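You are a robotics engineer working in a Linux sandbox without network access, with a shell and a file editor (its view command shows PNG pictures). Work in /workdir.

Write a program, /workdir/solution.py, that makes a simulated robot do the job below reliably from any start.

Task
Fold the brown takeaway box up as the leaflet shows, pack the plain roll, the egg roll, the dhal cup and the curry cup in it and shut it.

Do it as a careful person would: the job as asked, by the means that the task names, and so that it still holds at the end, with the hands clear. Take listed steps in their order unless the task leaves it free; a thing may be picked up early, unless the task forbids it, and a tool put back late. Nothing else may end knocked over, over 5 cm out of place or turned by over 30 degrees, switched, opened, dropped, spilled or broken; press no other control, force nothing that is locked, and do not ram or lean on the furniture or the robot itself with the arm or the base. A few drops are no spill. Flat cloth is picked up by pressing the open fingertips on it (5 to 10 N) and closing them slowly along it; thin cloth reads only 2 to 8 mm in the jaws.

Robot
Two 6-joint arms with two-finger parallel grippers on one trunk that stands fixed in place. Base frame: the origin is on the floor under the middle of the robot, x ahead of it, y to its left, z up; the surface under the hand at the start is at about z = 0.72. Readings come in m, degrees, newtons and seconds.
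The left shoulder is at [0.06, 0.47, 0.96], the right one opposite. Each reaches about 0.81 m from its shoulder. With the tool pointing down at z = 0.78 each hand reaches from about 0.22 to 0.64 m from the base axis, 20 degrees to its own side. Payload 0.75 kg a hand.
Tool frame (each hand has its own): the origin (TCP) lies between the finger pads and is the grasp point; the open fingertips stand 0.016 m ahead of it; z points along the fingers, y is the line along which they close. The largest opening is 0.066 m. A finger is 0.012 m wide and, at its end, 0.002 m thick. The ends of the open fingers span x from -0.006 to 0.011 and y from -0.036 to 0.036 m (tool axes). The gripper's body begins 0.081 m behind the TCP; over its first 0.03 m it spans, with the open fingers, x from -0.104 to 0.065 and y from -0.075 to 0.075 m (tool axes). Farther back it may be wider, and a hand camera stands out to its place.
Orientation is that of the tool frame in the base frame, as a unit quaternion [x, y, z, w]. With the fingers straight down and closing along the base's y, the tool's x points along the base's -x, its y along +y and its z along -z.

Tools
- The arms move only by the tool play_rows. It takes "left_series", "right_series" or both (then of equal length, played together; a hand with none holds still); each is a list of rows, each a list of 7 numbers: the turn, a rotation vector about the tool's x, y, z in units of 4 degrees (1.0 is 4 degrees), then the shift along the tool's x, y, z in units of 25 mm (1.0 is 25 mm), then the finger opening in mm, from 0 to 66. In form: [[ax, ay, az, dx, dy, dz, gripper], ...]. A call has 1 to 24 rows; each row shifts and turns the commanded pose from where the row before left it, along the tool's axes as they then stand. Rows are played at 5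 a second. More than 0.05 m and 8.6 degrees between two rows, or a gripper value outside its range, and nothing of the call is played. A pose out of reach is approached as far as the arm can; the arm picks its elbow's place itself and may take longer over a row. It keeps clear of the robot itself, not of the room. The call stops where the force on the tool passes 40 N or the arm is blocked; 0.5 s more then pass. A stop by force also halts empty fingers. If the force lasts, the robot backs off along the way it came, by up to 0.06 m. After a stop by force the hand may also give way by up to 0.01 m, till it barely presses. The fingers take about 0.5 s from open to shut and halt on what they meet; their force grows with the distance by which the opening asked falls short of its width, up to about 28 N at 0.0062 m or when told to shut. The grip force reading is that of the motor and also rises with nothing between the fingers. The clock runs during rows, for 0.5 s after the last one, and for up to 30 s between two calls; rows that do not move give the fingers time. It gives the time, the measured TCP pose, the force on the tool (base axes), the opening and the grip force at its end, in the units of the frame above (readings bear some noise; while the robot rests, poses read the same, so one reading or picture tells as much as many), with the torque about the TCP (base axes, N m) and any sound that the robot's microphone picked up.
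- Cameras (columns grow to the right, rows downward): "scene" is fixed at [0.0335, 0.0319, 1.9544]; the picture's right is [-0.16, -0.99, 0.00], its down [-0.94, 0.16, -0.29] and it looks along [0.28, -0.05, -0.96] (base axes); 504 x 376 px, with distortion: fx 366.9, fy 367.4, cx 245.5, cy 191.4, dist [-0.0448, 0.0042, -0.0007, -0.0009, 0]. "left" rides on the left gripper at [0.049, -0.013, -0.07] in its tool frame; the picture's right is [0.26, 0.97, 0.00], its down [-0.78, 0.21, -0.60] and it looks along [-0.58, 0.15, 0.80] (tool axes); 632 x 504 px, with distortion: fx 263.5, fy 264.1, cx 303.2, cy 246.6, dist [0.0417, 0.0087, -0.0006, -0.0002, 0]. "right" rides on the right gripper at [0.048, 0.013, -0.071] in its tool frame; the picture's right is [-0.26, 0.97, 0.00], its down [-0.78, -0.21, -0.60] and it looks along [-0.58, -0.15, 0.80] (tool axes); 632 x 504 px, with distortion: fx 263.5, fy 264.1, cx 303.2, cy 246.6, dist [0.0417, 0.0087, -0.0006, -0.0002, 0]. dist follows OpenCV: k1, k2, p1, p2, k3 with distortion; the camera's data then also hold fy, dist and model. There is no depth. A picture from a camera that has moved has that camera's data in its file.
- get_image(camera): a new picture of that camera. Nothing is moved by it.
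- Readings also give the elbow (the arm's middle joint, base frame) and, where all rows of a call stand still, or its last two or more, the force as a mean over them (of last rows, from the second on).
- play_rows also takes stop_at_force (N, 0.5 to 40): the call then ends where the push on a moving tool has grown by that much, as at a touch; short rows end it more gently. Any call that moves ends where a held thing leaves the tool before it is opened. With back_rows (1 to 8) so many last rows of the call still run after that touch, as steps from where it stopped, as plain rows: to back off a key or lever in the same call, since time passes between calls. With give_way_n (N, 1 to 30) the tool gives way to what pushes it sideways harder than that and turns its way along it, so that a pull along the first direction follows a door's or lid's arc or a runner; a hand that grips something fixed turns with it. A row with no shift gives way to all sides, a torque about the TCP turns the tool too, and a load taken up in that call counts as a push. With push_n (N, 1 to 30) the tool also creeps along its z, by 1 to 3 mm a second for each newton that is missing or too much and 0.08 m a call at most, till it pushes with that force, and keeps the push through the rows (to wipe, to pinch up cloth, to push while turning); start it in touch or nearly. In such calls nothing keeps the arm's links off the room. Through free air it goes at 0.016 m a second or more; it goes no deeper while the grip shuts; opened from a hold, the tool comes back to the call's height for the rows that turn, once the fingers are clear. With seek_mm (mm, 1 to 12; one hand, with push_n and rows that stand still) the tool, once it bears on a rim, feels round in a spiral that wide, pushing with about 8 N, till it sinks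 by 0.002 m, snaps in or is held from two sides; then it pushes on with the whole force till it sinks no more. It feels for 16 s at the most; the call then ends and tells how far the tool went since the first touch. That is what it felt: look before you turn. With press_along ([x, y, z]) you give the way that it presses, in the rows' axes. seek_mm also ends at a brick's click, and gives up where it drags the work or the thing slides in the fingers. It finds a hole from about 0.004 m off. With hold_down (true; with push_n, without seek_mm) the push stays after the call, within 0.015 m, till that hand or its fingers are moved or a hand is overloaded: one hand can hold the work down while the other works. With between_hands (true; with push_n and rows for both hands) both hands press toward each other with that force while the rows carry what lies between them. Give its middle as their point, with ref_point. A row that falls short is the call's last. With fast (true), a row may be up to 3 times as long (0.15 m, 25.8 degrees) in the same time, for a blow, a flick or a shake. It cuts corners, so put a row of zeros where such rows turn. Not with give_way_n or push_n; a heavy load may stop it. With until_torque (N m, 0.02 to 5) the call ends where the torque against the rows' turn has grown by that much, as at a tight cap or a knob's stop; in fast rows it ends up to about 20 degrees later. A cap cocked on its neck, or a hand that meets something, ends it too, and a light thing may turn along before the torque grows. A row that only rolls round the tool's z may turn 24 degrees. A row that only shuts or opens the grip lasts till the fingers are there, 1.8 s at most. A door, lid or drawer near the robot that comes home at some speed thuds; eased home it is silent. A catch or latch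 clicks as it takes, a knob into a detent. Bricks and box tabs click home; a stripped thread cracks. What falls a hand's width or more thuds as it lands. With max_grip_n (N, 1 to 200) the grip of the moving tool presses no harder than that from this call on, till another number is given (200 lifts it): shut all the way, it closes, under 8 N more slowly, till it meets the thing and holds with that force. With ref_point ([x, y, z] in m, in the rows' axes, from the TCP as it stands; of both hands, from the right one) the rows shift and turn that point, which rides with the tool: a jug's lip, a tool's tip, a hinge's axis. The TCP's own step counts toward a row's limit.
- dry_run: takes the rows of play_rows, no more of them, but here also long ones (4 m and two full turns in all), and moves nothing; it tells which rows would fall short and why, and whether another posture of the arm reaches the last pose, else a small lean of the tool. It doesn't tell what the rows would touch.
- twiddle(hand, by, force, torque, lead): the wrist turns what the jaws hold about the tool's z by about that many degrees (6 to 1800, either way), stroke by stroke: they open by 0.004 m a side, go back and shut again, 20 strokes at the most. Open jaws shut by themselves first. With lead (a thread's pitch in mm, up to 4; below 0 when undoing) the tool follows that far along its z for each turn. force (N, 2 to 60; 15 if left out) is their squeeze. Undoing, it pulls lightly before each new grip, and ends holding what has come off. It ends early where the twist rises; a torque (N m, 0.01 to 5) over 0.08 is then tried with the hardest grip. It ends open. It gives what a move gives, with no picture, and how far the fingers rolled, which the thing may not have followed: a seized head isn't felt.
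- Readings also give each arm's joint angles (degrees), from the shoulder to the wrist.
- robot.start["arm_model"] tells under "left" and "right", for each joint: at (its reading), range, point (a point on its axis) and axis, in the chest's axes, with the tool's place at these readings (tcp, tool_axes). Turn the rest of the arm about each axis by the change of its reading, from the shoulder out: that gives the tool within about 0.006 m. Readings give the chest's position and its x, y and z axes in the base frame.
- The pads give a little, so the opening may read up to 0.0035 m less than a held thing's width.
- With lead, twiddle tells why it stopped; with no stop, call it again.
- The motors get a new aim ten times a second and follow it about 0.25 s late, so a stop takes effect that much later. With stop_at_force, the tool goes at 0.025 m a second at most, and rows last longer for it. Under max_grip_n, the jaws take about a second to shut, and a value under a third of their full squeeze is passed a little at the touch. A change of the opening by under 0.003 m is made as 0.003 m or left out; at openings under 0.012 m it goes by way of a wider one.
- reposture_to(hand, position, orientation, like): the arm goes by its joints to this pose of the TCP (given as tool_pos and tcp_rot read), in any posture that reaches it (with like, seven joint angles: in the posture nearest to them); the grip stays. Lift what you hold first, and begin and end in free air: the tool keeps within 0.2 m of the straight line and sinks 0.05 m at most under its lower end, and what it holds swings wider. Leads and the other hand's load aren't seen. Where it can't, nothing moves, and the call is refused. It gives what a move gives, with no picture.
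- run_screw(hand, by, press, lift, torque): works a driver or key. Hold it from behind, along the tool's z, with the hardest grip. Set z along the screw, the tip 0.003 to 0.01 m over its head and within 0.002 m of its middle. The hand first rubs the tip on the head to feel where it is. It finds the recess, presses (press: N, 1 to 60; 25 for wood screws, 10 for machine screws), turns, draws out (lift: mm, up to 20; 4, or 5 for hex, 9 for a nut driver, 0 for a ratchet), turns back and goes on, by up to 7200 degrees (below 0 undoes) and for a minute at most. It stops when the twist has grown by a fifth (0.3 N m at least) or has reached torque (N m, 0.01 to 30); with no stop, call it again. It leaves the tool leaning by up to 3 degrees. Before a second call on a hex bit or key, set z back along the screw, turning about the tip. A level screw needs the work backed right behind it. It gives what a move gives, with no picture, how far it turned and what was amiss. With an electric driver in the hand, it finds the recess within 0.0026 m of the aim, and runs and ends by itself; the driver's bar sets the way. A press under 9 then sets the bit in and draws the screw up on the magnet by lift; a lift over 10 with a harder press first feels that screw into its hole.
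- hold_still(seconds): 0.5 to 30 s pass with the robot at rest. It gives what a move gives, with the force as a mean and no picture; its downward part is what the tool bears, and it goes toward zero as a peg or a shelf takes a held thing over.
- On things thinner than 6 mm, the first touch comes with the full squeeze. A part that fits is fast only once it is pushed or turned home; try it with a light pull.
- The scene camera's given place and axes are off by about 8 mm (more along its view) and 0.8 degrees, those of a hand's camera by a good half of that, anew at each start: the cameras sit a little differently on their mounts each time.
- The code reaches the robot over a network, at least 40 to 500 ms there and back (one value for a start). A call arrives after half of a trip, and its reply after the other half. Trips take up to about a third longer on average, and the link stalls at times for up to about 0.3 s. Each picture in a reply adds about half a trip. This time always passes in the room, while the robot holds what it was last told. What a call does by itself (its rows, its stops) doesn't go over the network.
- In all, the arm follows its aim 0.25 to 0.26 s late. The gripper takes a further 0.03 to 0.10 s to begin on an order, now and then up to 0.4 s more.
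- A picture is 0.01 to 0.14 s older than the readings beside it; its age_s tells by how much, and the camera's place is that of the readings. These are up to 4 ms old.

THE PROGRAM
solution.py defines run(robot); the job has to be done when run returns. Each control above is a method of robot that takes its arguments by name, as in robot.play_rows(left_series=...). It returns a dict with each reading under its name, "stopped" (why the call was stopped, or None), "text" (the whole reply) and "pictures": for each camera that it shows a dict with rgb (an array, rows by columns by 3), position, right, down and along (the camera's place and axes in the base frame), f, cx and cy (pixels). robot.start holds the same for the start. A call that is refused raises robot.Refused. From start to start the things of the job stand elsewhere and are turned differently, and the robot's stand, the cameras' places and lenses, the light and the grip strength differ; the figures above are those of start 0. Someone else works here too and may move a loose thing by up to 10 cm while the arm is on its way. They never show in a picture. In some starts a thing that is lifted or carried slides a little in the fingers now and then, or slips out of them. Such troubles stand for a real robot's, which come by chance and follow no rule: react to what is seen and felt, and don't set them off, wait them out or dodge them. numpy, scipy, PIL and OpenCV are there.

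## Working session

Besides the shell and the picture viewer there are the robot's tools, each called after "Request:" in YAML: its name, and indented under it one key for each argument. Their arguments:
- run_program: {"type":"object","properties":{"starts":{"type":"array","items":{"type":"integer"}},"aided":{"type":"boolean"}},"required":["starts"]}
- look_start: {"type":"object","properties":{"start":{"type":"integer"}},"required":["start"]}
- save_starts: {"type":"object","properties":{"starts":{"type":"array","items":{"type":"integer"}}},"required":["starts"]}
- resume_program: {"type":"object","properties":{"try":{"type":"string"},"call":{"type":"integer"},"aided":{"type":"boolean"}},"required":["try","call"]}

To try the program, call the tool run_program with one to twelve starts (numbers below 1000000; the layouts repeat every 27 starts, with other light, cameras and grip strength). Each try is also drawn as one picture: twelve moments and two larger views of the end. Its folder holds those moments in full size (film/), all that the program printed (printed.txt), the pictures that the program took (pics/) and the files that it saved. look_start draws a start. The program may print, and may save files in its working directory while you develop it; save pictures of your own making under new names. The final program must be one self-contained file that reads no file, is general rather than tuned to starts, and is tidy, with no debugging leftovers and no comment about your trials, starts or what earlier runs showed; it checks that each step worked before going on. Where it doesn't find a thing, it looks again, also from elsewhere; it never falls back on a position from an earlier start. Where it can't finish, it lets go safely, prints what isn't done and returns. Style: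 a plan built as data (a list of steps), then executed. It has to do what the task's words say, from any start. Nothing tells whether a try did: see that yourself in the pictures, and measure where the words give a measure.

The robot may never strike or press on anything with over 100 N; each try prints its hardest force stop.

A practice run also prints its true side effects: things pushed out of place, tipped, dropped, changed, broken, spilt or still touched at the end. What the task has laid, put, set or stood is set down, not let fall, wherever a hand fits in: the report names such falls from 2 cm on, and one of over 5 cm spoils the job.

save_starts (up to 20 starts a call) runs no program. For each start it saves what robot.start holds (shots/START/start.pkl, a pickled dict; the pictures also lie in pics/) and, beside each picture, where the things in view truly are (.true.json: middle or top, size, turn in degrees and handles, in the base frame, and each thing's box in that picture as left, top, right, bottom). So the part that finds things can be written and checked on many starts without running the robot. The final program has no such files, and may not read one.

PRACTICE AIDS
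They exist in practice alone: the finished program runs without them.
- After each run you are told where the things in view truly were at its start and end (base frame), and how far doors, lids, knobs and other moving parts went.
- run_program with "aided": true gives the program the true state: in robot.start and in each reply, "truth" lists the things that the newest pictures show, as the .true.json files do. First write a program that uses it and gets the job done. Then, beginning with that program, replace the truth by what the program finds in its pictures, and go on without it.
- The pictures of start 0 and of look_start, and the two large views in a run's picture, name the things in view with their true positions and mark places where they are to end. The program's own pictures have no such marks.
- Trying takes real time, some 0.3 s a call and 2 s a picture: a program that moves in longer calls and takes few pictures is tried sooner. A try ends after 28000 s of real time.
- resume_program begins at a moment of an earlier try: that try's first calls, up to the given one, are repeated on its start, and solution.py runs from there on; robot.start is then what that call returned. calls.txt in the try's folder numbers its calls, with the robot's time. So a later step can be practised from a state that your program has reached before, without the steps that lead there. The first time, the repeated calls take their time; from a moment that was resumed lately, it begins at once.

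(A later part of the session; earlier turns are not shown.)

```bash
cd /workdir && diff -r old/src79b src | head -700
```

```text
diff -r old/src79b/a_base.py src/a_base.py
0a1,7
> """Folds the takeaway box from its flat blank, packs the two rolls and the two cups in it and shuts it.
> 
> A model of the blank is fitted to the cameras' pictures. The fit gives the box's place, the angle of each crease and
> how far each arm's readings are off. Card springs back, so a crease is bent past its angle, held, let go and looked
> at until it rests where it should. The steps are listed in PLAN, at the end.
> """
> 
diff -r old/src79b/b_kin.py src/b_kin.py
7c7,8
< JOINT_RANGES = np.radians([[-175, 175], [-104, 70], [20, 178], [-175, 175], [4, 126], [-175, 175]])  # elbow and wrist stay bent
---
> JOINT_RANGES = np.radians([[-175, 175], [-104, 70], [20, 178], [-175, 175], [4, 126],
>                            [-175, 175]])  # elbow and wrist stay bent
59c60,61
<     return float(np.degrees(np.minimum((q - JOINT_RANGES[:, 0]) * (1, 1, 1, 1, 0.625, 1), JOINT_RANGES[:, 1] - q).min()))
---
>     return float(np.degrees(np.minimum((q - JOINT_RANGES[:, 0]) * (1, 1, 1, 1, 0.625, 1),
>                                        JOINT_RANGES[:, 1] - q).min()))
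diff -r old/src79b/c_blank.py src/c_blank.py
16c16,17
< SIDE = [(96.5, 81.5), (96.5, -81.5), (100, -78.2), (148, -78.2), (149.8, -78.2), (149.8, 78.2), (148, 78.2), (100, 78.2)]
---
> SIDE = [(96.5, 81.5), (96.5, -81.5), (100, -78.2), (148, -78.2), (149.8, -78.2), (149.8, 78.2),
>         (148, 78.2), (100, 78.2)]
diff -r old/src79b/d_track.py src/d_track.py
54c54,55
<                             (0.016, 0.03, -0.03), (0.016, 0.035, -0.055), (-0.04, 0.004, -0.085), (-0.04, 0.06, -0.085)])
---
>                             (0.016, 0.03, -0.03), (0.016, 0.035, -0.055), (-0.04, 0.004, -0.085),
>                             (-0.04, 0.06, -0.085)])
83c84,85
<                     rows += [[index, *(a + (b - a) * share), *way, way[1], -way[0], 0.0] for share in (np.arange(count) + 0.5) / count]
---
>                     rows += [[index, *(a + (b - a) * share), *way, way[1], -way[0], 0.0]
>                              for share in (np.arange(count) + 0.5) / count]
88a91,95
> def hangs_on(panel, name):
>     """Whether a panel moves with a crease."""
>     return panel is not None and (panel == name or hangs_on(PANELS[panel][0], name))
> 
> 
91,95c98,99
< EDGE_TUCKED = (EDGE_PANEL == list(PANELS).index("inner wall")) | (EDGE_CUT & (EDGE_PANEL == 0))  # hidden once the tabs are in
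< HANGS_ON = np.zeros((len(PANELS), len(CREASES)), bool)
< for _k, _name in enumerate(CREASES):
<     HANGS_ON[_k + 1] = HANGS_ON[list(PANELS).index(PANELS[_name][0])]
<     HANGS_ON[_k + 1, _k] = True
---
> EDGE_TUCKED = (EDGE_PANEL == list(PANELS).index("inner wall")) | (EDGE_CUT & (EDGE_PANEL == 0))  # hidden once locked
> HANGS_ON = np.array([[hangs_on(panel, name) for name in CREASES] for panel in PANELS])
148,149c152,155
<         ridge = np.mean([sample(picture.flutes, line + self.along[:, None] * mm) for mm in (-3, -1.5, 0, 1.5, 3)], axis=0)
<         inner, outer = [sample(picture.warmth, line + (self.across * (self.rim + side)[:, None])[:, None]) for side in (-1.5, 1.5)]
---
>         ridge = np.mean([sample(picture.flutes, line + self.along[:, None] * mm) for mm in (-3, -1.5, 0, 1.5, 3)],
>                         axis=0)
>         inner, outer = [sample(picture.warmth, line + (self.across * (self.rim + side)[:, None])[:, None])
>                         for side in (-1.5, 1.5)]
diff -r old/src79b/e_find.py src/e_find.py
17c17
<     """Points of a thing on ground of that colour, the colours that may show at them, and how much they count. A roll lies along y."""
---
>     """Points of a thing on ground of that colour, the colours they may show, and their weight. A roll lies along y."""
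27c27,28
<             (points[(beyond < -0.001) & (y > 0.027)], [CRUST], 0.225), (points[(beyond < -0.001) & (y < -0.027)], [CRUST], 0.225),
---
>             (points[(beyond < -0.001) & (y > 0.027)], [CRUST], 0.225),
>             (points[(beyond < -0.001) & (y < -0.027)], [CRUST], 0.225),
33c34,35
<     frames, flat = panel_frames(angles), grid(np.arange(-0.15, 0.15, 0.005), np.arange(-0.2, 0.34, 0.005)).reshape(-1, 2)
---
>     frames, flat = panel_frames(angles), grid(np.arange(-0.15, 0.15, 0.005),
>                                               np.arange(-0.2, 0.34, 0.005)).reshape(-1, 2)
65c67,68
<         return pixels, self.picture.inside(pixels) & (points[..., 2] > 0.03) & (sample(self.picture.hidden, pixels) < 0.01)
---
>         return pixels, self.picture.inside(pixels) & (points[..., 2] > 0.03) & (sample(self.picture.hidden,
>                                                                                        pixels) < 0.01)
72c75,76
<             return (((self.colours - strength * colour) / (max(0.14, colour[0] / 2.5), 0.08)) ** 2).sum(axis=2) + shade ** 2
---
>             return (((self.colours - strength * colour) / (max(0.14, colour[0] / 2.5),
>                                                            0.08)) ** 2).sum(axis=2) + shade ** 2
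74c78,79
<         return np.where(self.picture.hidden > 0, 0.5, np.minimum(np.min([far(colour) for colour in colours], axis=0), 1)).astype(np.float32)
---
>         nearest = np.min([far(colour) for colour in colours], axis=0)
>         return np.where(self.picture.hidden > 0, 0.5, np.minimum(nearest, 1)).astype(np.float32)
89c94,95
<                 np.add.at(kernel, tuple(np.clip(np.round(cells).astype(int) + half, 0, 2 * half).T), weight / len(points))
---
>                 np.add.at(kernel,
>                           tuple(np.clip(np.round(cells).astype(int) + half, 0, 2 * half).T), weight / len(points))
96c102,103
<             return [np.where(self.picture.inside(pixels), sample(image, pixels[None])[0], 0.5).mean() for pixels, image in zip(groups, maps)]
---
>             return [np.where(self.picture.inside(pixels), sample(image, pixels[None])[0], 0.5).mean()
>                     for pixels, image in zip(groups, maps)]
108c115
<     """Whether a thing that lay there would have letters on its label, and the label be brighter than the ground if it is white."""
---
>     """Whether letters show where a thing's label would be, and a white label is brighter than the ground."""
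120c127,128
<     view, yaws = TopView(picture, eye, centre, reach, height=0.022, margin=0.07), range(0, 180, 10) if "roll" in name else [0]
---
>     view, yaws = TopView(picture, eye, centre, reach, height=0.022, margin=0.07), range(0, 180,
>                                                                                         10) if "roll" in name else [0]
diff -r old/src79b/e_world.py src/e_world.py
37c37,38
<         for k, value, doubt in ((0, T[0, 3], shift), (1, T[1, 3], shift), (5, np.radians(yaw_of(T)), np.radians(degrees))):
---
>         for k, value, doubt in ((0, T[0, 3], shift), (1, T[1, 3], shift),
>                                 (5, np.radians(yaw_of(T)), np.radians(degrees))):
42,43c43,44
<         doubts = np.r_[shift, shift, 0, 0, 0, np.radians(degrees), np.where(np.abs(self.x[FOLDS]) > 0.15, 0.035, 0.005) * ~self.held]
<         self.P[BOX.start:, BOX.start:] += np.diag(doubts ** 2)
---
>         creases = np.where(np.abs(self.x[FOLDS]) > 0.15, 0.035, 0.005) * ~self.held
>         self.P[BOX.start:, BOX.start:] += np.diag(np.r_[shift, shift, 0, 0, 0, np.radians(degrees), creases] ** 2)
94c95,96
<             strays = [name for name, held in zip(CREASES, self.held) if not held and name not in moved and sight.strays(name)]
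---
>             strays = [name for name, held in zip(CREASES, self.held)
>                       if not held and name not in moved and sight.strays(name)]
120c122,123
<         return Outline(self.picture, self.view(x), panel_frames(self.belief.angles(x)), among & ~(EDGE_TUCKED & self.belief.held.any()))
---
>         tucked = EDGE_TUCKED & self.belief.held.any()
>         return Outline(self.picture, self.view(x), panel_frames(self.belief.angles(x)), among & ~tucked)
127c130,131
<         found, _ = TopView(self.picture, eye, box[:2, 3], reach, 0.005, margin=0.35).find(marks, yaw_of(box) + np.arange(-spread, spread, 5), CARD / 2)
---
>         view = TopView(self.picture, eye, box[:2, 3], reach, 0.005, margin=0.35)
>         found, _ = view.find(marks, yaw_of(box) + np.arange(-spread, spread, 5), CARD / 2)
133c137,138
<         expected, doubt = np.degrees([self.expected[FOLDS.start + k], np.diag(np.linalg.inv(self.prior))[FOLDS.start + k] ** 0.5])
---
>         expected, doubt = np.degrees([self.expected[FOLDS.start + k],
>                                       np.diag(np.linalg.inv(self.prior))[FOLDS.start + k] ** 0.5])
147c152
<         """How many points of what hangs on a crease were sought and how many matched. Small panels count only from near by."""
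---
>         """How many points of what hangs on a crease were sought and matched. Small panels count only from near by."""
150c155,156
<         return [counts * HANGS_ON[EDGE_PANEL[index], CREASES.index(name)].sum() for index in (self.sought, self.matched)]
---
>         return [counts * HANGS_ON[EDGE_PANEL[index], CREASES.index(name)].sum()
>                 for index in (self.sought, self.matched)]
198c204,205
<                     J[:, k] = ((apply(self.view(x + 1e-6 * (np.arange(len(x)) == k)), points) - seen) * slope).sum(axis=1) / 1e-6
---
>                     J[:, k] = ((apply(self.view(x + 1e-6 * (np.arange(len(x)) == k)), points)
>                                 - seen) * slope).sum(axis=1) / 1e-6
diff -r old/src79b/f_rig.py src/f_rig.py
25c25,30
< def row_of(why):
---
> def row(six, opening):
>     """A step and an opening in the units of play_rows."""
>     return np.r_[np.degrees(six[3:]) / 4, six[:3] / 0.025, np.clip(opening, 0, OPEN) * 1000].tolist()
> 
> 
> def stopped_row(why):
57c62,63
<         self.aim[hand], self.heading[hand], self.sag[hand] = self.joints(hand), np.zeros(6), np.radians([0, 0.4, -0.3, 0, 0, 0])
---
>         self.aim[hand], self.heading[hand], self.sag[hand] = self.joints(hand), np.zeros(6), np.radians([0, 0.4, -0.3,
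>                                                                                                          0, 0, 0])
92c98,99
<         return self.stations(hand, path, opening, [np.r_[F, np.cross(T[:3, :3] @ at, F)] for T, F in zip(poses, forces)])
---
>         return self.stations(hand, path, opening,
>                              [np.r_[F, np.cross(T[:3, :3] @ at, F)] for T, F in zip(poses, forces)])
117c124
<                         rows[hand].append([*map(float, np.r_[np.degrees(six[3:]) / 4, six[:3] / 0.025, np.clip(course[k][3], 0, OPEN) * 1000])])
---
>                         rows[hand].append(row(six, course[k][3]))
123c130
<                 done, slips = owners[min(row_of(why), len(owners)) - 1], slips + 1
---
>                 done, slips = owners[min(stopped_row(why), len(owners)) - 1], slips + 1
151c158
<         """Presses harder, by trimming and moving again, till the fingertips are that little short of their aim. Tells whether they are."""
---
>         """Presses harder till the fingertips are that little short of their aim along a way. Tells whether they are."""
178c185
<         """Of options in falling order of liking, the first whose poses leave the joints good room, else the roomiest."""
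---
>         """The first of the options whose poses leave the joints good room, else the roomiest."""
208c215,216
<         path = up + [lifted(p)[-1] for p in np.linspace(up[-1], q, count + 1)[1:]] + self.solve(hand, line(above(T), T), q)
---
>         path = up + [lifted(p)[-1]
>                      for p in np.linspace(up[-1], q, count + 1)[1:]] + self.solve(hand, line(above(T), T), q)
222c230
<         """Turns a hand's camera on a point; the options are level ways to look, elevations of the tool and distances."""
---
>         """Turns a hand's camera on a point; an option is a level way to look, the tool's elevation and a distance."""
225c233,234
<             return tip_at(pointing(unit(way), elevation), target, self.belief.mounts[hand][:3, 3] + distance * unit([-0.36, 0, 0.93]))
---
>             return tip_at(pointing(unit(way), elevation), target,
>                           self.belief.mounts[hand][:3, 3] + distance * unit([-0.36, 0, 0.93]))
241c250
<         """Fits the box to a picture and tells whether it fits; `moved` gives the angles at which creases that were just worked should rest."""
---
>         """Fits the box to a picture and tells whether it fits; `moved` gives where worked creases should rest."""
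243c252,253
<             self.belief.expect(name, angle, max(self.belief.doubt(name), 20 if abs(angle - self.belief.angles()[name]) > 6 else 7))
---
>             doubt = 20 if abs(angle - self.belief.angles()[name]) > 6 else 7
>             self.belief.expect(name, angle, max(self.belief.doubt(name), doubt))
257c267,268
<         if not self.glance(camera, moved, near, least=SURE_MATCH) or any(self.belief.doubt(name) > 4 for name in moved or ()):
---
>         if not self.glance(camera, moved, near, least=SURE_MATCH) or any(self.belief.doubt(name) > 4
>                                                                          for name in moved or ()):
diff -r old/src79b/g_folds.py src/g_folds.py
73c73,74
<         self.surplus = touch_down(rig, lambda height: self.pose(lean, x, height, opening), opening, self.tip(0.052)) + 3 * self.stops
---
>         surplus = touch_down(rig, lambda height: self.pose(lean, x, height, opening), opening, self.tip(0.052))
>         self.surplus = surplus + 3 * self.stops
80,81c81,83
<         self.rig.play(HAND, poses, openings if asked is None else asked, np.multiply.outer(np.subtract(press, self.surplus), -UP) - pull * self.G[:3, 0],
<                       self.tip(min(openings[-1], 0.052)), **options)
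---
>         force = np.multiply.outer(np.subtract(press, self.surplus), -UP) - pull * self.G[:3, 0]
>         at = self.tip(min(openings[-1], 0.052))
>         self.rig.play(HAND, poses, openings if asked is None else asked, force, at, **options)
94c96,97
<         rig.play(HAND, [self.pose(10, x, height, g) for g in np.linspace(opening, OPEN, 4)], np.linspace(opening, OPEN, 4))
---
>         rig.play(HAND, [self.pose(10, x, height, g) for g in np.linspace(opening, OPEN, 4)],
>                  np.linspace(opening, OPEN, 4))
108c111,112
<     extra = np.clip(24 - 3 * hand.stops - rig.force(HAND)[2], 0, 10) * (flap_angle(rig, name) < 13)  # a fresh crease is stiffest
---
>     fresh = flap_angle(rig, name) < 13  # a fresh crease is stiffest
>     extra = np.clip(24 - 3 * hand.stops - rig.force(HAND)[2], 0, 10) * fresh
112c116,117
<     hand.work([(t, x, held) for t in leans], span - 0.013, np.interp(leans, [18, 40], [28 + extra, 22]), 7 + extra / 4, max_grip_n=13 + extra / 4)
---
>     hand.work([(t, x, held) for t in leans], span - 0.013, np.interp(leans, [18, 40], [28 + extra, 22]), 7 + extra / 4,
>               max_grip_n=13 + extra / 4)
115c120,121
<     hand.work([(t, x, held) for t in leans] + [(back, x, OPEN)] * 2, [span - 0.013] * len(leans) + [OPEN] * 2, 22, max_grip_n=8)
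< truncated lines 250-325 >
...4, 0.004, 0.004, 0.004)]
>     hand.work(stations, [0.03, 0.02, 0.012] + [0] * 5, [14, 14, 10, 4, 4, 4, 10, 14], max_grip_n=20)
397c406
<     """The left hand holds a side upright as a stop for the front wall; the right sweeps the front panels up and over the ears."""
---
>     """The left hand holds a side upright as a stop; the right sweeps the front panels up and over the ears."""
416c425,426
<         force = moment / (lever(path[-1]) + 0.01) * np.c_[-np.sin(a), np.cos(a)] @ hinge(rig, "front wall")[:3, [0, 2]].T
---
>         force = moment / (lever(path[-1]) + 0.01) * np.c_[-np.sin(a),
>                                                           np.cos(a)] @ hinge(rig, "front wall")[:3, [0, 2]].T
453c463
<     """The left hand takes the inner wall over from the right, bends it down and squeezes it till its tabs are in their slots."""
---
>     """The left hand takes the inner wall over from the right, bends it down and squeezes its tabs into their slots."""
460,461c470,472
<         return rig.course(HAND, [pose(*station) for station in stations], [station[3] for station in stations] if asked is None else asked,
<                           np.multiply.outer(np.broadcast_to(down, len(stations)), -UP))
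---
>         openings = [station[3] for station in stations] if asked is None else asked
>         force = np.multiply.outer(np.broadcast_to(down, len(stations)), -UP)
>         return rig.course(HAND, [pose(*station) for station in stations], openings, force)
479a491
>     rising = [raised(rig.aimed("right"), height) for height in (0, 0.001, 0.002, 0.005, 0.012, 0.025)]
481,482c493
<                "right": rig.course("right", [raised(rig.aimed("right"), height) for height in (0, 0.001, 0.002, 0.005, 0.012, 0.025)],
<                                    force=np.outer([7, 5, 3, 1, 0, 0], -UP))})
---
>                "right": rig.course("right", rising, force=np.outer([7, 5, 3, 1, 0, 0], -UP))})
492c503,504
<     work(astride((25, 10, 6), (21, 10, 5), (18, 10, 4), (14, 10, 2), (11, 10, 0), (9, 10, -1)), [0.024, 0.018, 0.012, 0, 0, 0])
---
>     work(astride((25, 10, 6), (21, 10, 5), (18, 10, 4), (14, 10, 2), (11, 10, 0), (9, 10, -1)),
>          [0.024, 0.018, 0.012, 0, 0, 0])
502,503c514,516
<         work([(0, (-0.004, height), 0, opening) for height, opening in
<               ((0.008, 0.02), (0.008, 0.035), (0.01, 0.05), (0.012, OPEN), (0.02, OPEN), (0.035, OPEN), (0.055, OPEN), (0.08, OPEN), (0.11, OPEN))])
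---
>         heights, openings = (0.008, 0.008, 0.01, 0.012, 0.02, 0.035, 0.055, 0.08,
>                              0.11), [0.02, 0.035, 0.05] + [OPEN] * 6
>         work([(0, (-0.004, height), 0, opening) for height, opening in zip(heights, openings)])
diff -r old/src79b/h_lid.py src/h_lid.py
2a3,7
> # ---------------------------------------------------------------- the back wall and the lid
> 
> LID = 0.1528
> 
> 
13c18,19
<     side = rig.choose(HAND, (1, -1), lambda side: [grasp(side, 0.07)] + [tipped(side, a) for a in np.arange(0, degrees + 1, 7)])
---
>     side = rig.choose(HAND, (1, -1),
>                       lambda side: [grasp(side, 0.07)] + [tipped(side, a) for a in np.arange(0, degrees + 1, 7)])
16c22,23
<     rig.play(HAND, line(rig.aimed(HAND), grasp(side, 0.05), 0.01) + [grasp(side, height) for height in (0.035, 0.02, 0.01)], 0.035)
---
>     rig.play(HAND, line(rig.aimed(HAND), grasp(side, 0.05), 0.01)
>              + [grasp(side, height) for height in (0.035, 0.02, 0.01)], 0.035)
30,36d36
< LID = 0.1528
< 
< 
< def heading(degrees):
<     return np.array([np.cos(np.radians(degrees)), np.sin(np.radians(degrees))])
< 
< 
38c38
<     """A point (out, up) of the lid's outer face that far from its crease, at these angles of the back wall and the lid."""
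---
>     """A point (out, up) of the lid's outer face that far from its crease, at these fold angles."""
43c43,45
<     return WALL * heading(wall) + LID * heading(wall + lid) + along * heading(wall + lid + flap) + CARD / 2 * heading(wall + lid + flap - 90)
---
>     """The same for the lid's flap."""
>     turns = np.cumsum([wall, lid, flap])
>     return heading(turns) @ (WALL, LID, along) + CARD / 2 * heading(turns[-1] - 90)
47c49
<     """The left hand leads the lid over by its far corner and holds it by the hinge; the right braces the box and tucks the flap in."""
---
>     """The left hand leads the lid over and holds it by the hinge; the right braces the box and tucks the flap in."""
56c58,59
<         return tip_at(pointing(turn(UP, aslant if slant is None else slant) @ G[:3, 0], elevation), apply(G, (point[0], 0, point[1])))
---
>         return tip_at(pointing(turn(UP, aslant if slant is None else slant) @ G[:3, 0], elevation),
>                       apply(G, (point[0], 0, point[1])))
78,79c81,84
<     start, bent, flap = flap_angle(rig, "back wall"), np.clip(flap_angle(rig, "lid") - 8, 0, 40), flap_angle(rig, "lid flap")
<     raising = [(wall, bent) for wall in np.linspace(start, 90, 12)] + [(90, lid) for lid in np.linspace(bent + 4, 44, 11)]
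---
>     start, bent, flap = flap_angle(rig, "back wall"), np.clip(flap_angle(rig, "lid") - 8, 0,
>                                                               40), flap_angle(rig, "lid flap")
>     raising = [(wall, bent) for wall in np.linspace(start, 90, 12)] + [(90, lid)
>                                                                        for lid in np.linspace(bent + 4, 44, 11)]
81,82c86,89
<     aslant = rig.choose("right", (0, -15, 15, -30, 30), lambda slant: [right(brace + (-0.03, 0.08), 45, slant), right(brace, 45, slant), right(on_flap(90, 75, 105, 0.026), 30, slant)])
<     chosen = rig.choose(HAND, (1, -1), lambda side: [fork(*p, side)[0] for p in raising] + [astride(lid, side)[0] for lid in range(44, 95, 10)])
---
>     calls = (brace + (-0.03, 0.08), 45), (brace, 45), (on_flap(90, 75, 105, 0.026), 30)
>     aslant = rig.choose("right", (0, -15, 15, -30, 30), lambda slant: [right(*call, slant) for call in calls])
>     chosen = rig.choose(HAND, (1, -1), lambda side: [fork(*p, side)[0] for p in raising]
>                         + [astride(lid, side)[0] for lid in range(44, 95, 10)])
93c100,101
<     go([left(lean, far, -1, 0.04) for lean in np.linspace(-20, -54, 6)] + [left(-54, far, -1, opening) for opening in (0.03, 0.02, 0.01, 0, 0)], bearing(44, 0.13))
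---
>     go([left(lean, far, -1, 0.04) for lean in np.linspace(-20, -54, 6)]
>        + [left(-54, far, -1, opening) for opening in (0.03, 0.02, 0.01, 0, 0)], bearing(44, 0.13))
97c105,106
<     go([left(-25, near, 1, opening) for opening in np.linspace(0.01, OPEN, 6)] + [left(lean, near, 1, OPEN) for lean in np.linspace(-30, -54, 5)], bearing(44, 0.048))
---
>     go([left(-25, near, 1, opening) for opening in np.linspace(0.01, OPEN, 6)]
>        + [left(lean, near, 1, OPEN) for lean in np.linspace(-30, -54, 5)], bearing(44, 0.048))
133c142,143
<     rig.drive({"right": rig.course("right", [right(last + (-off, off / 2), 32) for off in (0.002, 0.005, 0.009, 0.015, 0.03)], 0, plane(np.outer([5, 3, 1, 0, 0], heading(-10)))),
---
>     away = [right(last + (-off, off / 2), 32) for off in (0.002, 0.005, 0.009, 0.015, 0.03)]
>     rig.drive({"right": rig.course("right", away, 0, plane(np.outer([5, 3, 1, 0, 0], heading(-10)))),
144,145c154,157
<     pixels = picture.project(apply(inverse(rig.eye("right", picture)) @ rig.belief.box(), np.dstack([top, np.full(top.shape[:2], WALL)])))
<     shade = np.log(sample(picture.rgb[..., 0], pixels) + 10)[picture.inside(pixels) & (sample(picture.hidden, pixels) < 0.01)]
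---
>     view = inverse(rig.eye("right", picture)) @ rig.belief.box()
>     pixels = picture.project(apply(view, np.dstack([top, np.full(top.shape[:2], WALL)])))
>     shown = picture.inside(pixels) & (sample(picture.hidden, pixels) < 0.01)
>     shade = np.log(sample(picture.rgb[..., 0], pixels) + 10)[shown]
149a162
>     """Shuts the lid and looks whether it stays shut with the hands clear."""
164c177,178
<         expect({"back wall": (88, 3), "lid": (93, 20), "lid flap": (85, 3), "right lid wing": (90, 3), "left lid wing": (90, 3)})
---
>         expect({"back wall": (88, 3), "lid": (93, 20), "lid flap": (85, 3), "right lid wing": (90, 3),
>                 "left lid wing": (90, 3)})
166c180,181
<     rig.view("right", rig.belief.box()[:3, 3], [(turn(UP, slant) @ Y_AXIS, elevation, 0.25) for elevation in (70, 60, 50) for slant in (-30, 0)])
---
>     rig.view("right", rig.belief.box()[:3, 3],
>              [(turn(UP, slant) @ Y_AXIS, elevation, 0.25) for elevation in (70, 60, 50) for slant in (-30, 0)])
diff -r old/src79b/i_pack.py src/i_pack.py
19c19
<     """Where both arms reach the box well: square, safely on the table, at that x and y or, if that is more, `front` from the food."""
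---
>     """A square place for the box at that x and y, but safely on the table and at least `front` from the food."""
22c22,23
<     return on_table(x, max([y] + [py + front for rim in rims for px, py, _ in rim if abs(px - x) < 0.11]), 0, TABLE + CARD / 2)
---
>     return on_table(x, max([y] + [py + front for rim in rims for px, py, _ in rim if abs(px - x) < 0.11]), 0,
>                     TABLE + CARD / 2)
29c30,31
<     walls = ["front wall"] if locked(rig) else [name for name in ("left side", "right side") if flap_angle(rig, name) > 60]
---
>     walls = ["front wall"] if locked(rig) else [name for name in ("left side", "right side")
>                                                 if flap_angle(rig, name) > 60]
35c37,38
<         middle = (np.interp(height, [0, 0.012], [0.02, 0.04]) / np.tan(np.radians(flap_angle(rig, name))) - 0.0033 * locked(rig), 0, 0.032 + height)
---
>         out = np.interp(height, [0, 0.012], [0.02, 0.04]) / np.tan(np.radians(flap_angle(rig, name)))
>         middle = (out - 0.0033 * locked(rig), 0, 0.032 + height)
39c42,43
<     hold = rig.choose(HAND, options, lambda hold: [grasp(box, *hold, height) for box in (rig.belief.box(), target) for height in (0.05, 0)])
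---
>     hold = rig.choose(HAND, options, lambda hold: [grasp(box, *hold, height) for box in (rig.belief.box(), target)
>                                                    for height in (0.05, 0)])
50c54,55
<     rig.play(HAND, [grasp(target, *hold, height) for height in (0, 0, 0, 0.012, 0.03, 0.055)], [0.012, 0.025, 0.03, 0.036, 0.045, OPEN])
---
>     rig.play(HAND, [grasp(target, *hold, height) for height in (0, 0, 0, 0.012, 0.03, 0.055)],
>              [0.012, 0.025, 0.03, 0.036, 0.045, OPEN])
51a57,58
>     if np.abs(gap(target, rig.belief.box())[[0, 1, 5]] / (0.03, 0.03, 0.2)).max() > 1:
>         raise Trouble("the box has not come along")
56c63,64
< PLACES = {"plain roll": (0.052, 0.002), "egg roll": (-0.052, 0.002), "dhal cup": (0.0, -0.025), "curry cup": (0.0, 0.035)}
---
> PLACES = {"plain roll": (0.052, 0.002), "egg roll": (-0.052, 0.002), "dhal cup": (0.0, -0.025),
>           "curry cup": (0.0, 0.035)}
73c81,82
<     return tip_at(turn(UP, spin) @ turn(Y_AXIS, lean) @ pointing(Y_AXIS, 90 - pitch), (0, along, height + 0.0002 * abs(lean)), TIP - UP * depth)
---
>     return tip_at(turn(UP, spin) @ turn(Y_AXIS, lean) @ pointing(Y_AXIS, 90 - pitch),
>                   (0, along, height + 0.0002 * abs(lean)), TIP - UP * depth)
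82c91,92
<             aside = np.hypot(x, np.maximum(y - 0.042, 0)) - 0.021 if "roll" in neighbour else np.hypot(x, y) - CUP[0] / 2
---
>             aside = np.hypot(x, np.maximum(y - 0.042,
>                                            0)) - 0.021 if "roll" in neighbour else np.hypot(x, y) - CUP[0] / 2
101c111
<     """The ways to take a thing where it lies, or only those neat enough for the box; the upright and roomy ones first."""
---
>     """The ways to take a thing, or only those neat enough for the box; the upright and roomy ones first."""
139c149,150
<     places = [T for T in places if food_rim(name, T)[:, 0].min() > rig.edge + 0.015 and clearance(rig, name, food_rim(name, T)) > 0.012]
---
>     places = [T for T in places
>               if food_rim(name, T)[:, 0].min() > rig.edge + 0.015 and clearance(rig, name, food_rim(name, T)) > 0.012]
146c157,158
<                     if reaches(rig, hand, T @ hold) and finger_room(rig, name, T @ hold) > 0.004 and reaches(rig, hand, here @ hold, T @ hold):
---
>                     roomy = reaches(rig, hand, T @ hold) and finger_room(rig, name, T @ hold) > 0.004
>                     if roomy and reaches(rig, hand, here @ hold, T @ hold):
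163c175
<     """Looks for things through the hands' cameras, from one place after another. Returns those that are still missing."""
---
>     """Looks for things through the hands' cameras, from one place after another. Returns those still missing."""
165,167c177,180
<     for hand, place, distance in (("right", (0.45, -0.06), 0.34), (HAND, (0.45, 0.04), 0.3), (HAND, (0.32, 0.08), 0.26), (HAND, middle, 0.25),
<                                   (HAND, (0.56, 0.1), 0.25), (HAND, middle + (0.1, 0), 0.34), ("right", (0.34, -0.06), 0.25),
<                                   ("right", (0.56, -0.06), 0.25), ("right", (0.45, -0.18), 0.25)):
---
>     views = [("right", (0.45, -0.06), 0.34), (HAND, (0.45, 0.04), 0.3), (HAND, (0.32, 0.08), 0.26),
>              (HAND, middle, 0.25), (HAND, (0.56, 0.1), 0.25), (HAND, middle + (0.1, 0), 0.34),
>              ("right", (0.34, -0.06), 0.25), ("right", (0.56, -0.06), 0.25), ("right", (0.45, -0.18), 0.25)]
>     for hand, place, distance in views:
210c223,224
<     rig.play(hand, [raised(T, height) for height in (0, 0, 0, 0.004, 0.012, 0.025, 0.045, HOVER, HOVER)], [opening] * 7 + [OPEN] * 2)
---
>     rig.play(hand, [raised(T, height) for height in (0, 0, 0, 0.004, 0.012, 0.025, 0.045, HOVER, HOVER)],
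>              [opening] * 7 + [OPEN] * 2)
223c237
<     """Moves a thing to a place, which is given in the box's frame if it is to be boxed. If that fails, it is put back."""
---
>     """Moves a thing to a place, given in the box's frame if it is to be boxed. If that fails, it is put back."""
235c249,250
<             rig.travel(hand, raised(rig.belief.box() @ on_table(0, 0, yaw_of(place)) @ hold, 0.11), clear=HOVER, carrying=True)
---
>             rig.travel(hand, raised(rig.belief.box() @ on_table(0, 0, yaw_of(place)) @ hold, 0.11),
>                        clear=HOVER, carrying=True)
diff -r old/src79b/j_plan.py src/j_plan.py
12c12,13
<         fits = [find_mount(picture, nominal, rig.width(hand)), find_mount(first, nominal, rig.robot.start[hand + "_width"])]
---
>         fits = [find_mount(picture, nominal, rig.width(hand)),
>                 find_mount(first, nominal, rig.robot.start[hand + "_width"])]
37c38,39
<                      [(turn(UP, bearing) @ X_AXIS, elevation - less, distance + less / 400) for less in range(0, 51, 10)])
---
>                      [(turn(UP, bearing) @ X_AXIS, elevation - less, distance + less / 400)
>                       for less in range(0, 51, 10)])
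```

```bash
cd /workdir && cp -r src old/src80pre && cat src/a_base.py src/b_kin.py src/c_blank.py src/d_track.py
```

```text
"""Folds the takeaway box from its flat blank, packs the two rolls and the two cups in it and shuts it.

A model of the blank is fitted to the cameras' pictures. The fit gives the box's place, the angle of each crease and
how far each arm's readings are off. Card springs back, so a crease is bent past its angle, held, let go and looked
at until it rests where it should. The steps are listed in PLAN, at the end.
"""

import copy
import re
from itertools import product

import cv2
import numpy as np
from scipy.spatial.transform import Rotation

HANDS = ("left", "right")
UP = np.array([0.0, 0.0, 1.0])
TABLE = 0.72


# ---------------------------------------------------------------- frames

def unit(v):
    v = np.asarray(v, float)
    return v / np.linalg.norm(v, axis=-1, keepdims=True)


def rotation(vector):
    return cv2.Rodrigues(np.asarray(vector, float))[0]


def turn(axis, degrees):
    return rotation(unit(axis) * np.radians(degrees))


def turn_vector(R):
    return Rotation.from_matrix(R).as_rotvec()


def frame(R=None, p=(0, 0, 0)):
    T = np.eye(4)
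    if R is not None:
        T[:3, :3] = R
    T[:3, 3] = p
    return T


def inverse(T):
    return frame(T[:3, :3].T, -T[:3, :3].T @ T[:3, 3])


def apply(T, points):
    return np.asarray(points, float) @ T[:3, :3].T + T[:3, 3]


def about(point, axis, degrees):
    """The motion that turns about a line."""
    R = turn(axis, degrees)
    return frame(R, np.asarray(point, float) - R @ np.asarray(point, float))


def nudge(six):
    """A small motion from a shift and a rotation vector."""
    return frame(rotation(six[3:6]), six[:3])


def gap(A, B):
    """Shift and rotation vector from frame A to frame B, in A's axes."""
    D = inverse(A) @ B
    return np.r_[D[:3, 3], turn_vector(D[:3, :3])]


def on_table(x, y, yaw, z=0.0):
    return frame(turn(UP, yaw), (x, y, z))


def yaw_of(T):
    return float(np.degrees(np.arctan2(T[1, 0], T[0, 0])))


# ---------------------------------------------------------------- pictures

def disc(size):
    return cv2.getStructuringElement(cv2.MORPH_ELLIPSE, (size, size))


class Picture:
    def __init__(self, data):
        self.rgb = np.asarray(data["rgb"])[:, :, :3].astype(np.float32)
        self.rgb *= np.clip(140 / (np.percentile(self.rgb, 80) + 1), 1, 8)
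        self.height, self.width = self.rgb.shape[:2]
        self.f = np.array([data["f"], data.get("fy", data["f"])], float)
        self.centre = np.array([data["cx"], data["cy"]], float)
        self.dist = np.asarray(data.get("dist", np.zeros(5)), float)
        u, _, vt = np.linalg.svd(np.c_[data["right"], data["down"], data["along"]])
        self.pose = frame(u @ vt, data["position"])
        soft = cv2.GaussianBlur(self.rgb, (0, 0), 0.8)
        self.grey = soft.mean(axis=2)
        self.warmth = (soft[..., 0] - soft[..., 2]) / (soft[..., 0] + soft[..., 2] + 40)
        self.redness = (soft[..., 0] - soft[..., 1]) / (soft[..., 0] + soft[..., 1] + 40)
        shade = np.log(self.grey + 10)
        self.flutes = cv2.GaussianBlur(cv2.morphologyEx(shade, cv2.MORPH_BLACKHAT, disc(11)), (0, 0), 1.0)
        self.hidden, self.tints = np.zeros_like(self.grey), []
        self.hide(cv2.morphologyEx(((self.grey < 55) & (self.warmth < 0.1)).astype(np.uint8), cv2.MORPH_OPEN, disc(7)))

    def hide(self, mask):
        """Notes where the robot itself stands in the picture."""
        self.hidden = np.maximum(self.hidden, cv2.dilate(mask, disc(9)))

    def project(self, points):
        """Pixels of points that are given in the camera's frame."""
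        depth = np.maximum(points[..., 2], 1e-3)
        x, y = np.clip(points[..., 0] / depth, -3, 3), np.clip(points[..., 1] / depth, -3, 3)
        k1, k2, p1, p2 = self.dist[:4]
        r2 = x * x + y * y
        s = 1 + k1 * r2 + k2 * r2 * r2
        return np.stack([x * s + 2 * p1 * x * y + p2 * (r2 + 2 * x * x),
                         y * s + p1 * (r2 + 2 * y * y) + 2 * p2 * x * y], -1) * self.f + self.centre

    def rays(self, pixels):
        """Directions, in the camera's frame, in which pixels look."""
        K = np.array([[self.f[0], 0, self.centre[0]], [0, self.f[1], self.centre[1]], [0, 0, 1]])
        flat = cv2.undistortPoints(np.asarray(pixels, float).reshape(-1, 1, 2), K, self.dist)[:, 0]
        return np.c_[flat, np.ones(len(flat))]

    def inside(self, pixels, margin=2):
        return ((pixels[..., 0] > margin) & (pixels[..., 0] < self.width - 1 - margin)
                & (pixels[..., 1] > margin) & (pixels[..., 1] < self.height - 1 - margin))


def sample(image, pixels):
    pixels = np.asarray(pixels, np.float32)
    flat = pixels.reshape(-1, pixels.shape[-2], 2)
    values = cv2.remap(image, flat[..., 0], flat[..., 1], cv2.INTER_LINEAR, borderMode=cv2.BORDER_REPLICATE)
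    return values.reshape(pixels.shape[:-1] + image.shape[2:])


def peak(scores, steps):
    """Place and height of the highest score of each row, between the samples."""
    rows = np.arange(len(scores))
    k = np.clip(scores.argmax(axis=1), 1, scores.shape[1] - 2)
    a, b, c = scores[rows, k - 1], scores[rows, k], scores[rows, k + 1]
    shift = np.clip(0.5 * (a - c) / np.minimum(a - 2 * b + c, -1e-9), -1, 1)
    return steps[k] + shift * (steps[1] - steps[0]), b


# ---------------------------------------------------------------- the arms' geometry

SHOULDERS = {"left": np.array([0.06, 0.47, 0.96]), "right": np.array([0.06, -0.47, 0.96])}
UPPER_ARM, FOREARM, HAND_LENGTH = np.array([0.06, 0.0, 0.3]), 0.3, 0.2
JOINT_RANGES = np.radians([[-175, 175], [-104, 70], [20, 178], [-175, 175], [4, 126],
                           [-175, 175]])  # elbow and wrist stay bent
HAND_TO_TOOL = np.array([[0.0, 0, 1], [0, 1, 0], [-1, 0, 0]])
X_AXIS, Y_AXIS = np.eye(3)[:2]


def joints_of(reading, hand):
    """The six joint angles in radians, counted alike for both arms."""
    q = np.radians(np.delete(reading[hand + "_joint angles"], 2))
    return q * ([-1, 1, 1, -1, 1, -1] if hand == "left" else 1)


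def links(hand, q):
    """The tool's frame, and a point and the direction of each joint's axis."""
    steps = [(SHOULDERS[hand], UP, q[0]), (np.zeros(3), Y_AXIS, q[1]), (UPPER_ARM, Y_AXIS, q[2] - np.pi / 2),
             (FOREARM * X_AXIS, X_AXIS, q[3]), (np.zeros(3), Y_AXIS, q[4]), (np.zeros(3), X_AXIS, q[5])]
    R, p, points, axes = np.eye(3), np.zeros(3), [], []
    for offset, axis, angle in steps:
        p = p + R @ offset
        points.append(p)
        axes.append(R @ axis)
        R = R @ rotation(axis * angle)
    return frame(R @ HAND_TO_TOOL, p + R[:, 0] * HAND_LENGTH), np.array(points), np.array(axes)


def jacobian(hand, q):
    T, points, axes = links(hand, q)
    return np.vstack([np.cross(axes, T[:3, 3] - points).T, axes.T])


def solve_joints(hand, T, near):
    """The joint angles for a tool frame that lie nearest to those given, or None beyond the reach."""
    wrist = T[:3, 3] - HAND_LENGTH * T[:3, 2] - SHOULDERS[hand]
    out, upper = np.hypot(wrist[0], wrist[1]), np.linalg.norm(UPPER_ARM)
    span = np.hypot(out, wrist[2])
    if not 0.05 < span < upper + FOREARM - 1e-4:
        return None
    at_shoulder = np.arccos((upper ** 2 + span ** 2 - FOREARM ** 2) / (2 * upper * span))
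    at_elbow = np.arccos((upper ** 2 + FOREARM ** 2 - span ** 2) / (2 * upper * FOREARM))
    lean = np.arctan2(UPPER_ARM[0], UPPER_ARM[2])
    swing = np.arctan2(wrist[1], wrist[0])
    shoulder = np.pi / 2 - np.arctan2(wrist[2], out) - at_shoulder - lean
    elbow = np.pi - at_elbow + lean
    W = (rotation(UP * swing) @ rotation(Y_AXIS * (shoulder + elbow - np.pi / 2))).T @ T[:3, :3] @ HAND_TO_TOOL.T
    q = np.array([swing, shoulder, elbow, np.arctan2(W[1, 0], -W[2, 0]),
                  np.arccos(np.clip(W[0, 0], -1, 1)), np.arctan2(W[0, 1], W[0, 2])])
    return near + (q - near + np.pi) % (2 * np.pi) - np.pi


def joint_room(q):
    """Degrees left to the nearest joint limit; those to a straight wrist count less."""
    if q is None:
        return -180.0
    return float(np.degrees(np.minimum((q - JOINT_RANGES[:, 0]) * (1, 1, 1, 1, 0.625, 1),
                                       JOINT_RANGES[:, 1] - q).min()))


def tool_axes(along, across):
    """The tool's axes from the direction of the fingers and, roughly, that of its y."""
    z = unit(along)
    y = unit(np.asarray(across, float) - z * (z @ across))
    return np.c_[np.cross(y, z), y, z]


# ---------------------------------------------------------------- the box

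# The box's frame lies in the middle of its floor, halfway through the card: x toward the right side,
# y toward the lid, z up. Outlines are those of the flat blank, in mm, anticlockwise, each beginning
# with its crease.
CARD = 0.003
HALF_WIDTH, HALF_DEPTH, WALL = 0.0965, 0.0815, 0.0533


def mirrored(outline):
    return [(-x, y) for x, y in outline[1::-1] + outline[:1:-1]]


SIDE = [(96.5, 81.5), (96.5, -81.5), (100, -78.2), (148, -78.2), (149.8, -78.2), (149.8, 78.2),
        (148, 78.2), (100, 78.2)]
FRONT_EAR = [(148, -78.2), (99.7, -78.2), (99.7, -137), (138, -137), (148, -119)]
BACK_EAR = [(99.7, 78.2), (148, 78.2), (148, 119), (138, 137), (99.7, 137)]
WING = [(92, 280), (92, 141), (106, 146), (116, 153.5), (124, 163), (131, 175), (137, 189), (137, 263)]
PANELS = {
    "floor": (None, [(-96.5, -81.5), (96.5, -81.5), (96.5, 81.5), (-96.5, 81.5)]),
    "right side": ("floor", SIDE),
    "left side": ("floor", mirrored(SIDE)),
    "right front ear": ("right side", FRONT_EAR),
    "left front ear": ("left side", mirrored(FRONT_EAR)),
    "right back ear": ("right side", BACK_EAR),
    "left back ear": ("left side", mirrored(BACK_EAR)),
    "front wall": ("floor", [(98, -81.5), (-98, -81.5), (-98, -134.8), (98, -134.8)]),
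    "wall top": ("front wall", [(94, -134.8), (-94, -134.8), (-94, -141.5), (94, -141.5)]),
    "inner wall": ("wall top", [(94, -141.5), (-94, -141.5), (-92, -191.5), (-70, -191.5), (-69, -194), (-37, -194),
                                (-36, -191.5), (36, -191.5), (37, -194), (69, -194), (70, -191.5), (92, -191.5)]),
    "back wall": ("floor", [(-98, 81.5), (98, 81.5), (98, 134.8), (-98, 134.8)]),
    "lid": ("back wall", [(-92, 134.8), (92, 134.8), (92, 287.6), (-92, 287.6)]),
    "right lid wing": ("lid", WING),
    "left lid wing": ("lid", mirrored(WING)),
    "lid flap": ("lid", [(-87, 287.6), (87, 287.6), (75, 332), (-75, 332)]),
}
OUTLINES = {name: np.c_[np.array(outline) / 1000, np.zeros(len(outline))] for name, (_, outline) in PANELS.items()}
CREASES = list(PANELS)[1:]
SLOTS = [np.array([(x0, -72.8, 0), (x1, -72.8, 0), (x1, -77.2, 0), (x0, -77.2, 0)]) / 1000
         for x0, x1 in ((34.7, 71.3), (-71.3, -34.7))]


def crease(name):
    """A point of a panel's crease and the axis about which it folds up, on the flat blank."""
    a, b = OUTLINES[name][:2]
    return (a + b) / 2, unit(b - a)


def panel_frames(angles):
    """For each panel, the motion from the flat blank to where it is at these fold angles."""
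    frames = {"floor": np.eye(4)}
    for name in CREASES:
        frames[name] = frames[PANELS[name][0]] @ about(*crease(name), angles.get(name, 0.0))
    return frames


# ---------------------------------------------------------------- the fingers in a hand's own picture

TIP = np.array([0.0038, 0.0, 0.016])  # middle of the fingertips' ends in the tool's frame
MOUNT_DOUBT = np.r_[0.003, 0.003, 0.0055, np.radians([0.3, 0.3, 0.3])]


def finger_edges(opening):
    """Points on the fingers' outline as their own camera sees it, and the outline's direction there."""
    points, ways = [], []
    for side in (-1, 1):
        corners = np.array([(-0.0168, 0.004, -0.03), (-0.0012, -0.0001, 0.016), (0.0088, -0.0001, 0.016),
                            (0.0088, 0.0014, 0.016), (0.0137, 0.0117, -0.008)])
        corners[:, 1] = side * (corners[:, 1] + opening / 2)
        for a, b, shares in ((0, 1, np.linspace(0.05, 0.95, 14)), (1, 2, np.linspace(0.2, 0.8, 6)),
                             (3, 4, np.linspace(0.1, 0.95, 10))):
            points += [corners[a] + (corners[b] - corners[a]) * share for share in shares]
            ways += [unit(corners[b] - corners[a]) * side] * len(shares)
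    return np.array(points), np.array(ways)


def find_mount(picture, mount, opening):
    """The camera's true frame on the tool, from the open fingers, and the misfit in pixels."""
    points, ways = finger_edges(opening)
    six = np.zeros(6)

    def pixels(six, points=points):
        return picture.project(apply(inverse(mount @ nudge(six)), points))

    for reach in (40, 25, 10, 4, 3):
        at = pixels(six)
        across = unit(pixels(six, points + ways * 1e-4) - at)[:, ::-1] * (1, -1)
        steps = np.arange(-reach, reach + 0.1, 0.5)
        shade = sample(np.minimum(picture.grey, 100) if reach > 5 else picture.grey,
                       at[:, None] + across[:, None] * steps[:, None])
        offset, strength = peak(np.gradient(shade, axis=1), steps)
        found = at + across * offset[:, None]
        for _ in range(3):
            miss = ((pixels(six) - found) * across).sum(axis=1)
            J = np.stack([((pixels(six + step) - pixels(six)) * across).sum(axis=1) / 1e-6
                          for step in np.eye(6) * 1e-6], axis=1)
            weight = (strength > 3) / (1 + (5 * miss / reach) ** 2) / (0.75 if reach < 5 else 12)
            six = six - np.linalg.solve(J.T @ (J * weight[:, None]) + np.diag(MOUNT_DOUBT ** -2),
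                                        J.T @ (weight * miss) + six / MOUNT_DOUBT ** 2)
    return mount @ nudge(six), float(np.mean(np.minimum(np.abs(miss), 3)))


def finger_mask(picture, mount, opening):
    """Where a hand's fingers stand in its own picture."""
    mask = np.zeros(picture.grey.shape, np.uint8)
    for side in (-1, 1):
        corners = np.array([(-0.0012, 0, 0.016), (0.0088, 0, 0.016), (0.0088, 0.0014, 0.016), (0.0137, 0.0117, -0.008),
                            (0.016, 0.03, -0.03), (0.016, 0.035, -0.055), (-0.04, 0.004, -0.085),
                            (-0.04, 0.06, -0.085)])
        corners[:, 1] = side * (corners[:, 1] + opening / 2)
        cv2.fillConvexPoly(mask, cv2.convexHull(picture.project(apply(inverse(mount), corners)).astype(np.int32)), 1)
    return mask


# ---------------------------------------------------------------- the box in a picture

def covers(name, points):
    """Which points of the flat blank lie on this panel."""
    def within(loop):
        a, b = loop[:, None, :2], np.roll(loop, -1, axis=0)[:, None, :2]
        spans = (a[..., 1] > points[:, 1]) != (b[..., 1] > points[:, 1])
        rise = np.where(b[..., 1] == a[..., 1], 1, b[..., 1] - a[..., 1])
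        cross = a[..., 0] + (points[:, 1] - a[..., 1]) * (b[..., 0] - a[..., 0]) / rise
        return (spans & (points[:, 0] < cross)).sum(axis=0) % 2 == 1
    on = within(OUTLINES[name])
    return on & ~within(SLOTS[0]) & ~within(SLOTS[1]) if name == "floor" else on


def edge_samples(spacing=0.005):
    """Points along the panels' edges: panel, place, direction of the edge, the way out of the card, and whether it is cut."""
    rows = []
    for index, name in enumerate(PANELS):
        for loop in [OUTLINES[name]] + (SLOTS if name == "floor" else []):
            for a, b in zip(loop, np.roll(loop, -1, axis=0)):
                length = np.linalg.norm(b - a)
                if length > 0.008:
                    way, count = (b - a) / length, int(round(length / spacing))
                    rows += [[index, *(a + (b - a) * share), *way, way[1], -way[0], 0.0]
                             for share in (np.arange(count) + 0.5) / count]
    rows = np.array(rows)
    cut = ~np.any([covers(name, rows[:, 1:3] + rows[:, 7:9] * 0.0008) for name in PANELS], axis=0)
    return rows[:, 0].astype(int), rows[:, 1:4], rows[:, 4:7], rows[:, 7:10], cut


def hangs_on(panel, name):
    """Whether a panel moves with a crease."""
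    return panel is not None and (panel == name or hangs_on(PANELS[panel][0], name))


EDGE_PANEL, EDGE_POINT, EDGE_WAY, EDGE_OUT, EDGE_CUT = edge_samples()
EDGE_FLUTED = EDGE_CUT & (np.abs(EDGE_WAY[:, 1]) > 0.7)  # cuts across the flutes show as dark, dashed lines
EDGE_TUCKED = (EDGE_PANEL == list(PANELS).index("inner wall")) | (EDGE_CUT & (EDGE_PANEL == 0))  # hidden once locked
HANGS_ON = np.array([[hangs_on(panel, name) for name in CREASES] for panel in PANELS])


def first_hit(frames, eye, rays):
    """For rays from the eye, in the box's frame: how many of their lengths away the card is."""
    depth = np.full(len(rays), np.inf)
    for name in PANELS:
        back = inverse(frames[name])
        origin, ways = apply(back, eye), rays @ back[:3, :3].T
        t = -origin[2] / np.where(np.abs(ways[:, 2]) < 1e-9, 1e-9, ways[:, 2])
        hit = (t > 0) & (t < depth) & covers(name, origin[:2] + ways[:, :2] * t[:, None])
        depth[hit] = t[hit]
    return depth


def posed(frames, panels, vectors, weight=1.0):
    """Points (or directions, with weight 0) of the flat blank, carried along with their panels."""
    F = np.array([frames[name] for name in PANELS])[panels]
    return np.einsum("nij,nj->ni", F[:, :3, :3], vectors) + weight * F[:, :3, 3]


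class Outline:
    """Where the edges of the box are to show in a picture: against the background, or as fluted cuts."""

    def __init__(self, picture, view, frames, among):
        index = np.flatnonzero(among)
        panel, eye = EDGE_PANEL[index], inverse(view)[:3, 3]
        middle = posed(frames, panel, EDGE_POINT[index])
        way, out = posed(frames, panel, EDGE_WAY[index], 0), posed(frames, panel, EDGE_OUT[index], 0)
        distance = np.linalg.norm(middle - eye, axis=1)
        aside = unit(np.cross(way, middle - eye))
        aside *= np.where((aside * out).sum(axis=1) < 0, -1, 1)[:, None]
        thickness = (out * (eye - middle)).sum(axis=1) * CARD * picture.f[0] / distance ** 2  # of the cut, in pixels
        fluted = EDGE_FLUTED[index] & (thickness > 1.8) & (out[:, 2] > 0.3)
        fluted &= first_hit(frames, eye, middle + out * 0.002 - eye) > 1
        face = np.sign((np.cross(out, way) * aside).sum(axis=1)) * ~fluted
        flat = EDGE_POINT[index] + UP * (face * CARD / 2)[:, None]
        points = posed(frames, panel, flat)
        beside = distance * 0.006 + 0.0012 * ~EDGE_CUT[index] + CARD / 2 * fluted
        clear = np.isinf(first_hit(frames, eye, points + aside * beside[:, None] - eye))
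        at = picture.project(apply(view, points))
        along = (picture.project(apply(view, points + way * 1e-4)) - at) * 10 + 1e-9  # pixels for a millimetre
        across = unit(along)[:, ::-1] * (1, -1)
        across *= np.sign(((picture.project(apply(view, points + aside * 1e-4)) - at) * across).sum(axis=1))[:, None]
        use = (fluted | clear) & (apply(view, points)[:, 2] > 0.03) & picture.inside(at, 4)
        use &= sample(picture.hidden, at[None])[0] < 0.01
        self.picture, self.index, self.flat, self.fluted = picture, index[use], flat[use], fluted[use]
        self.at, self.along, self.across = at[use], along[use], across[use]
        self.rim, self.clear = (thickness / 2 * fluted)[use], (clear & ~(fluted & (thickness > 5)))[use]

    def evidence(self, steps):
        """How clearly each edge shows that many pixels outward of its place; 1 is clear."""
        picture, line = self.picture, self.at[:, None] + self.across[:, None] * steps[:, None]
        ridge = np.mean([sample(picture.flutes, line + self.along[:, None] * mm) for mm in (-3, -1.5, 0, 1.5, 3)],
                        axis=0)
        inner, outer = [sample(picture.warmth, line + (self.across * (self.rim + side)[:, None])[:, None])
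                        for side in (-1.5, 1.5)]
        shown = (sample(picture.hidden, line) < 0.01) & picture.inside(line)
        return np.maximum(ridge / 0.25 * self.fluted[:, None], (inner - outer) / 0.08 * self.clear[:, None]) * shown
```

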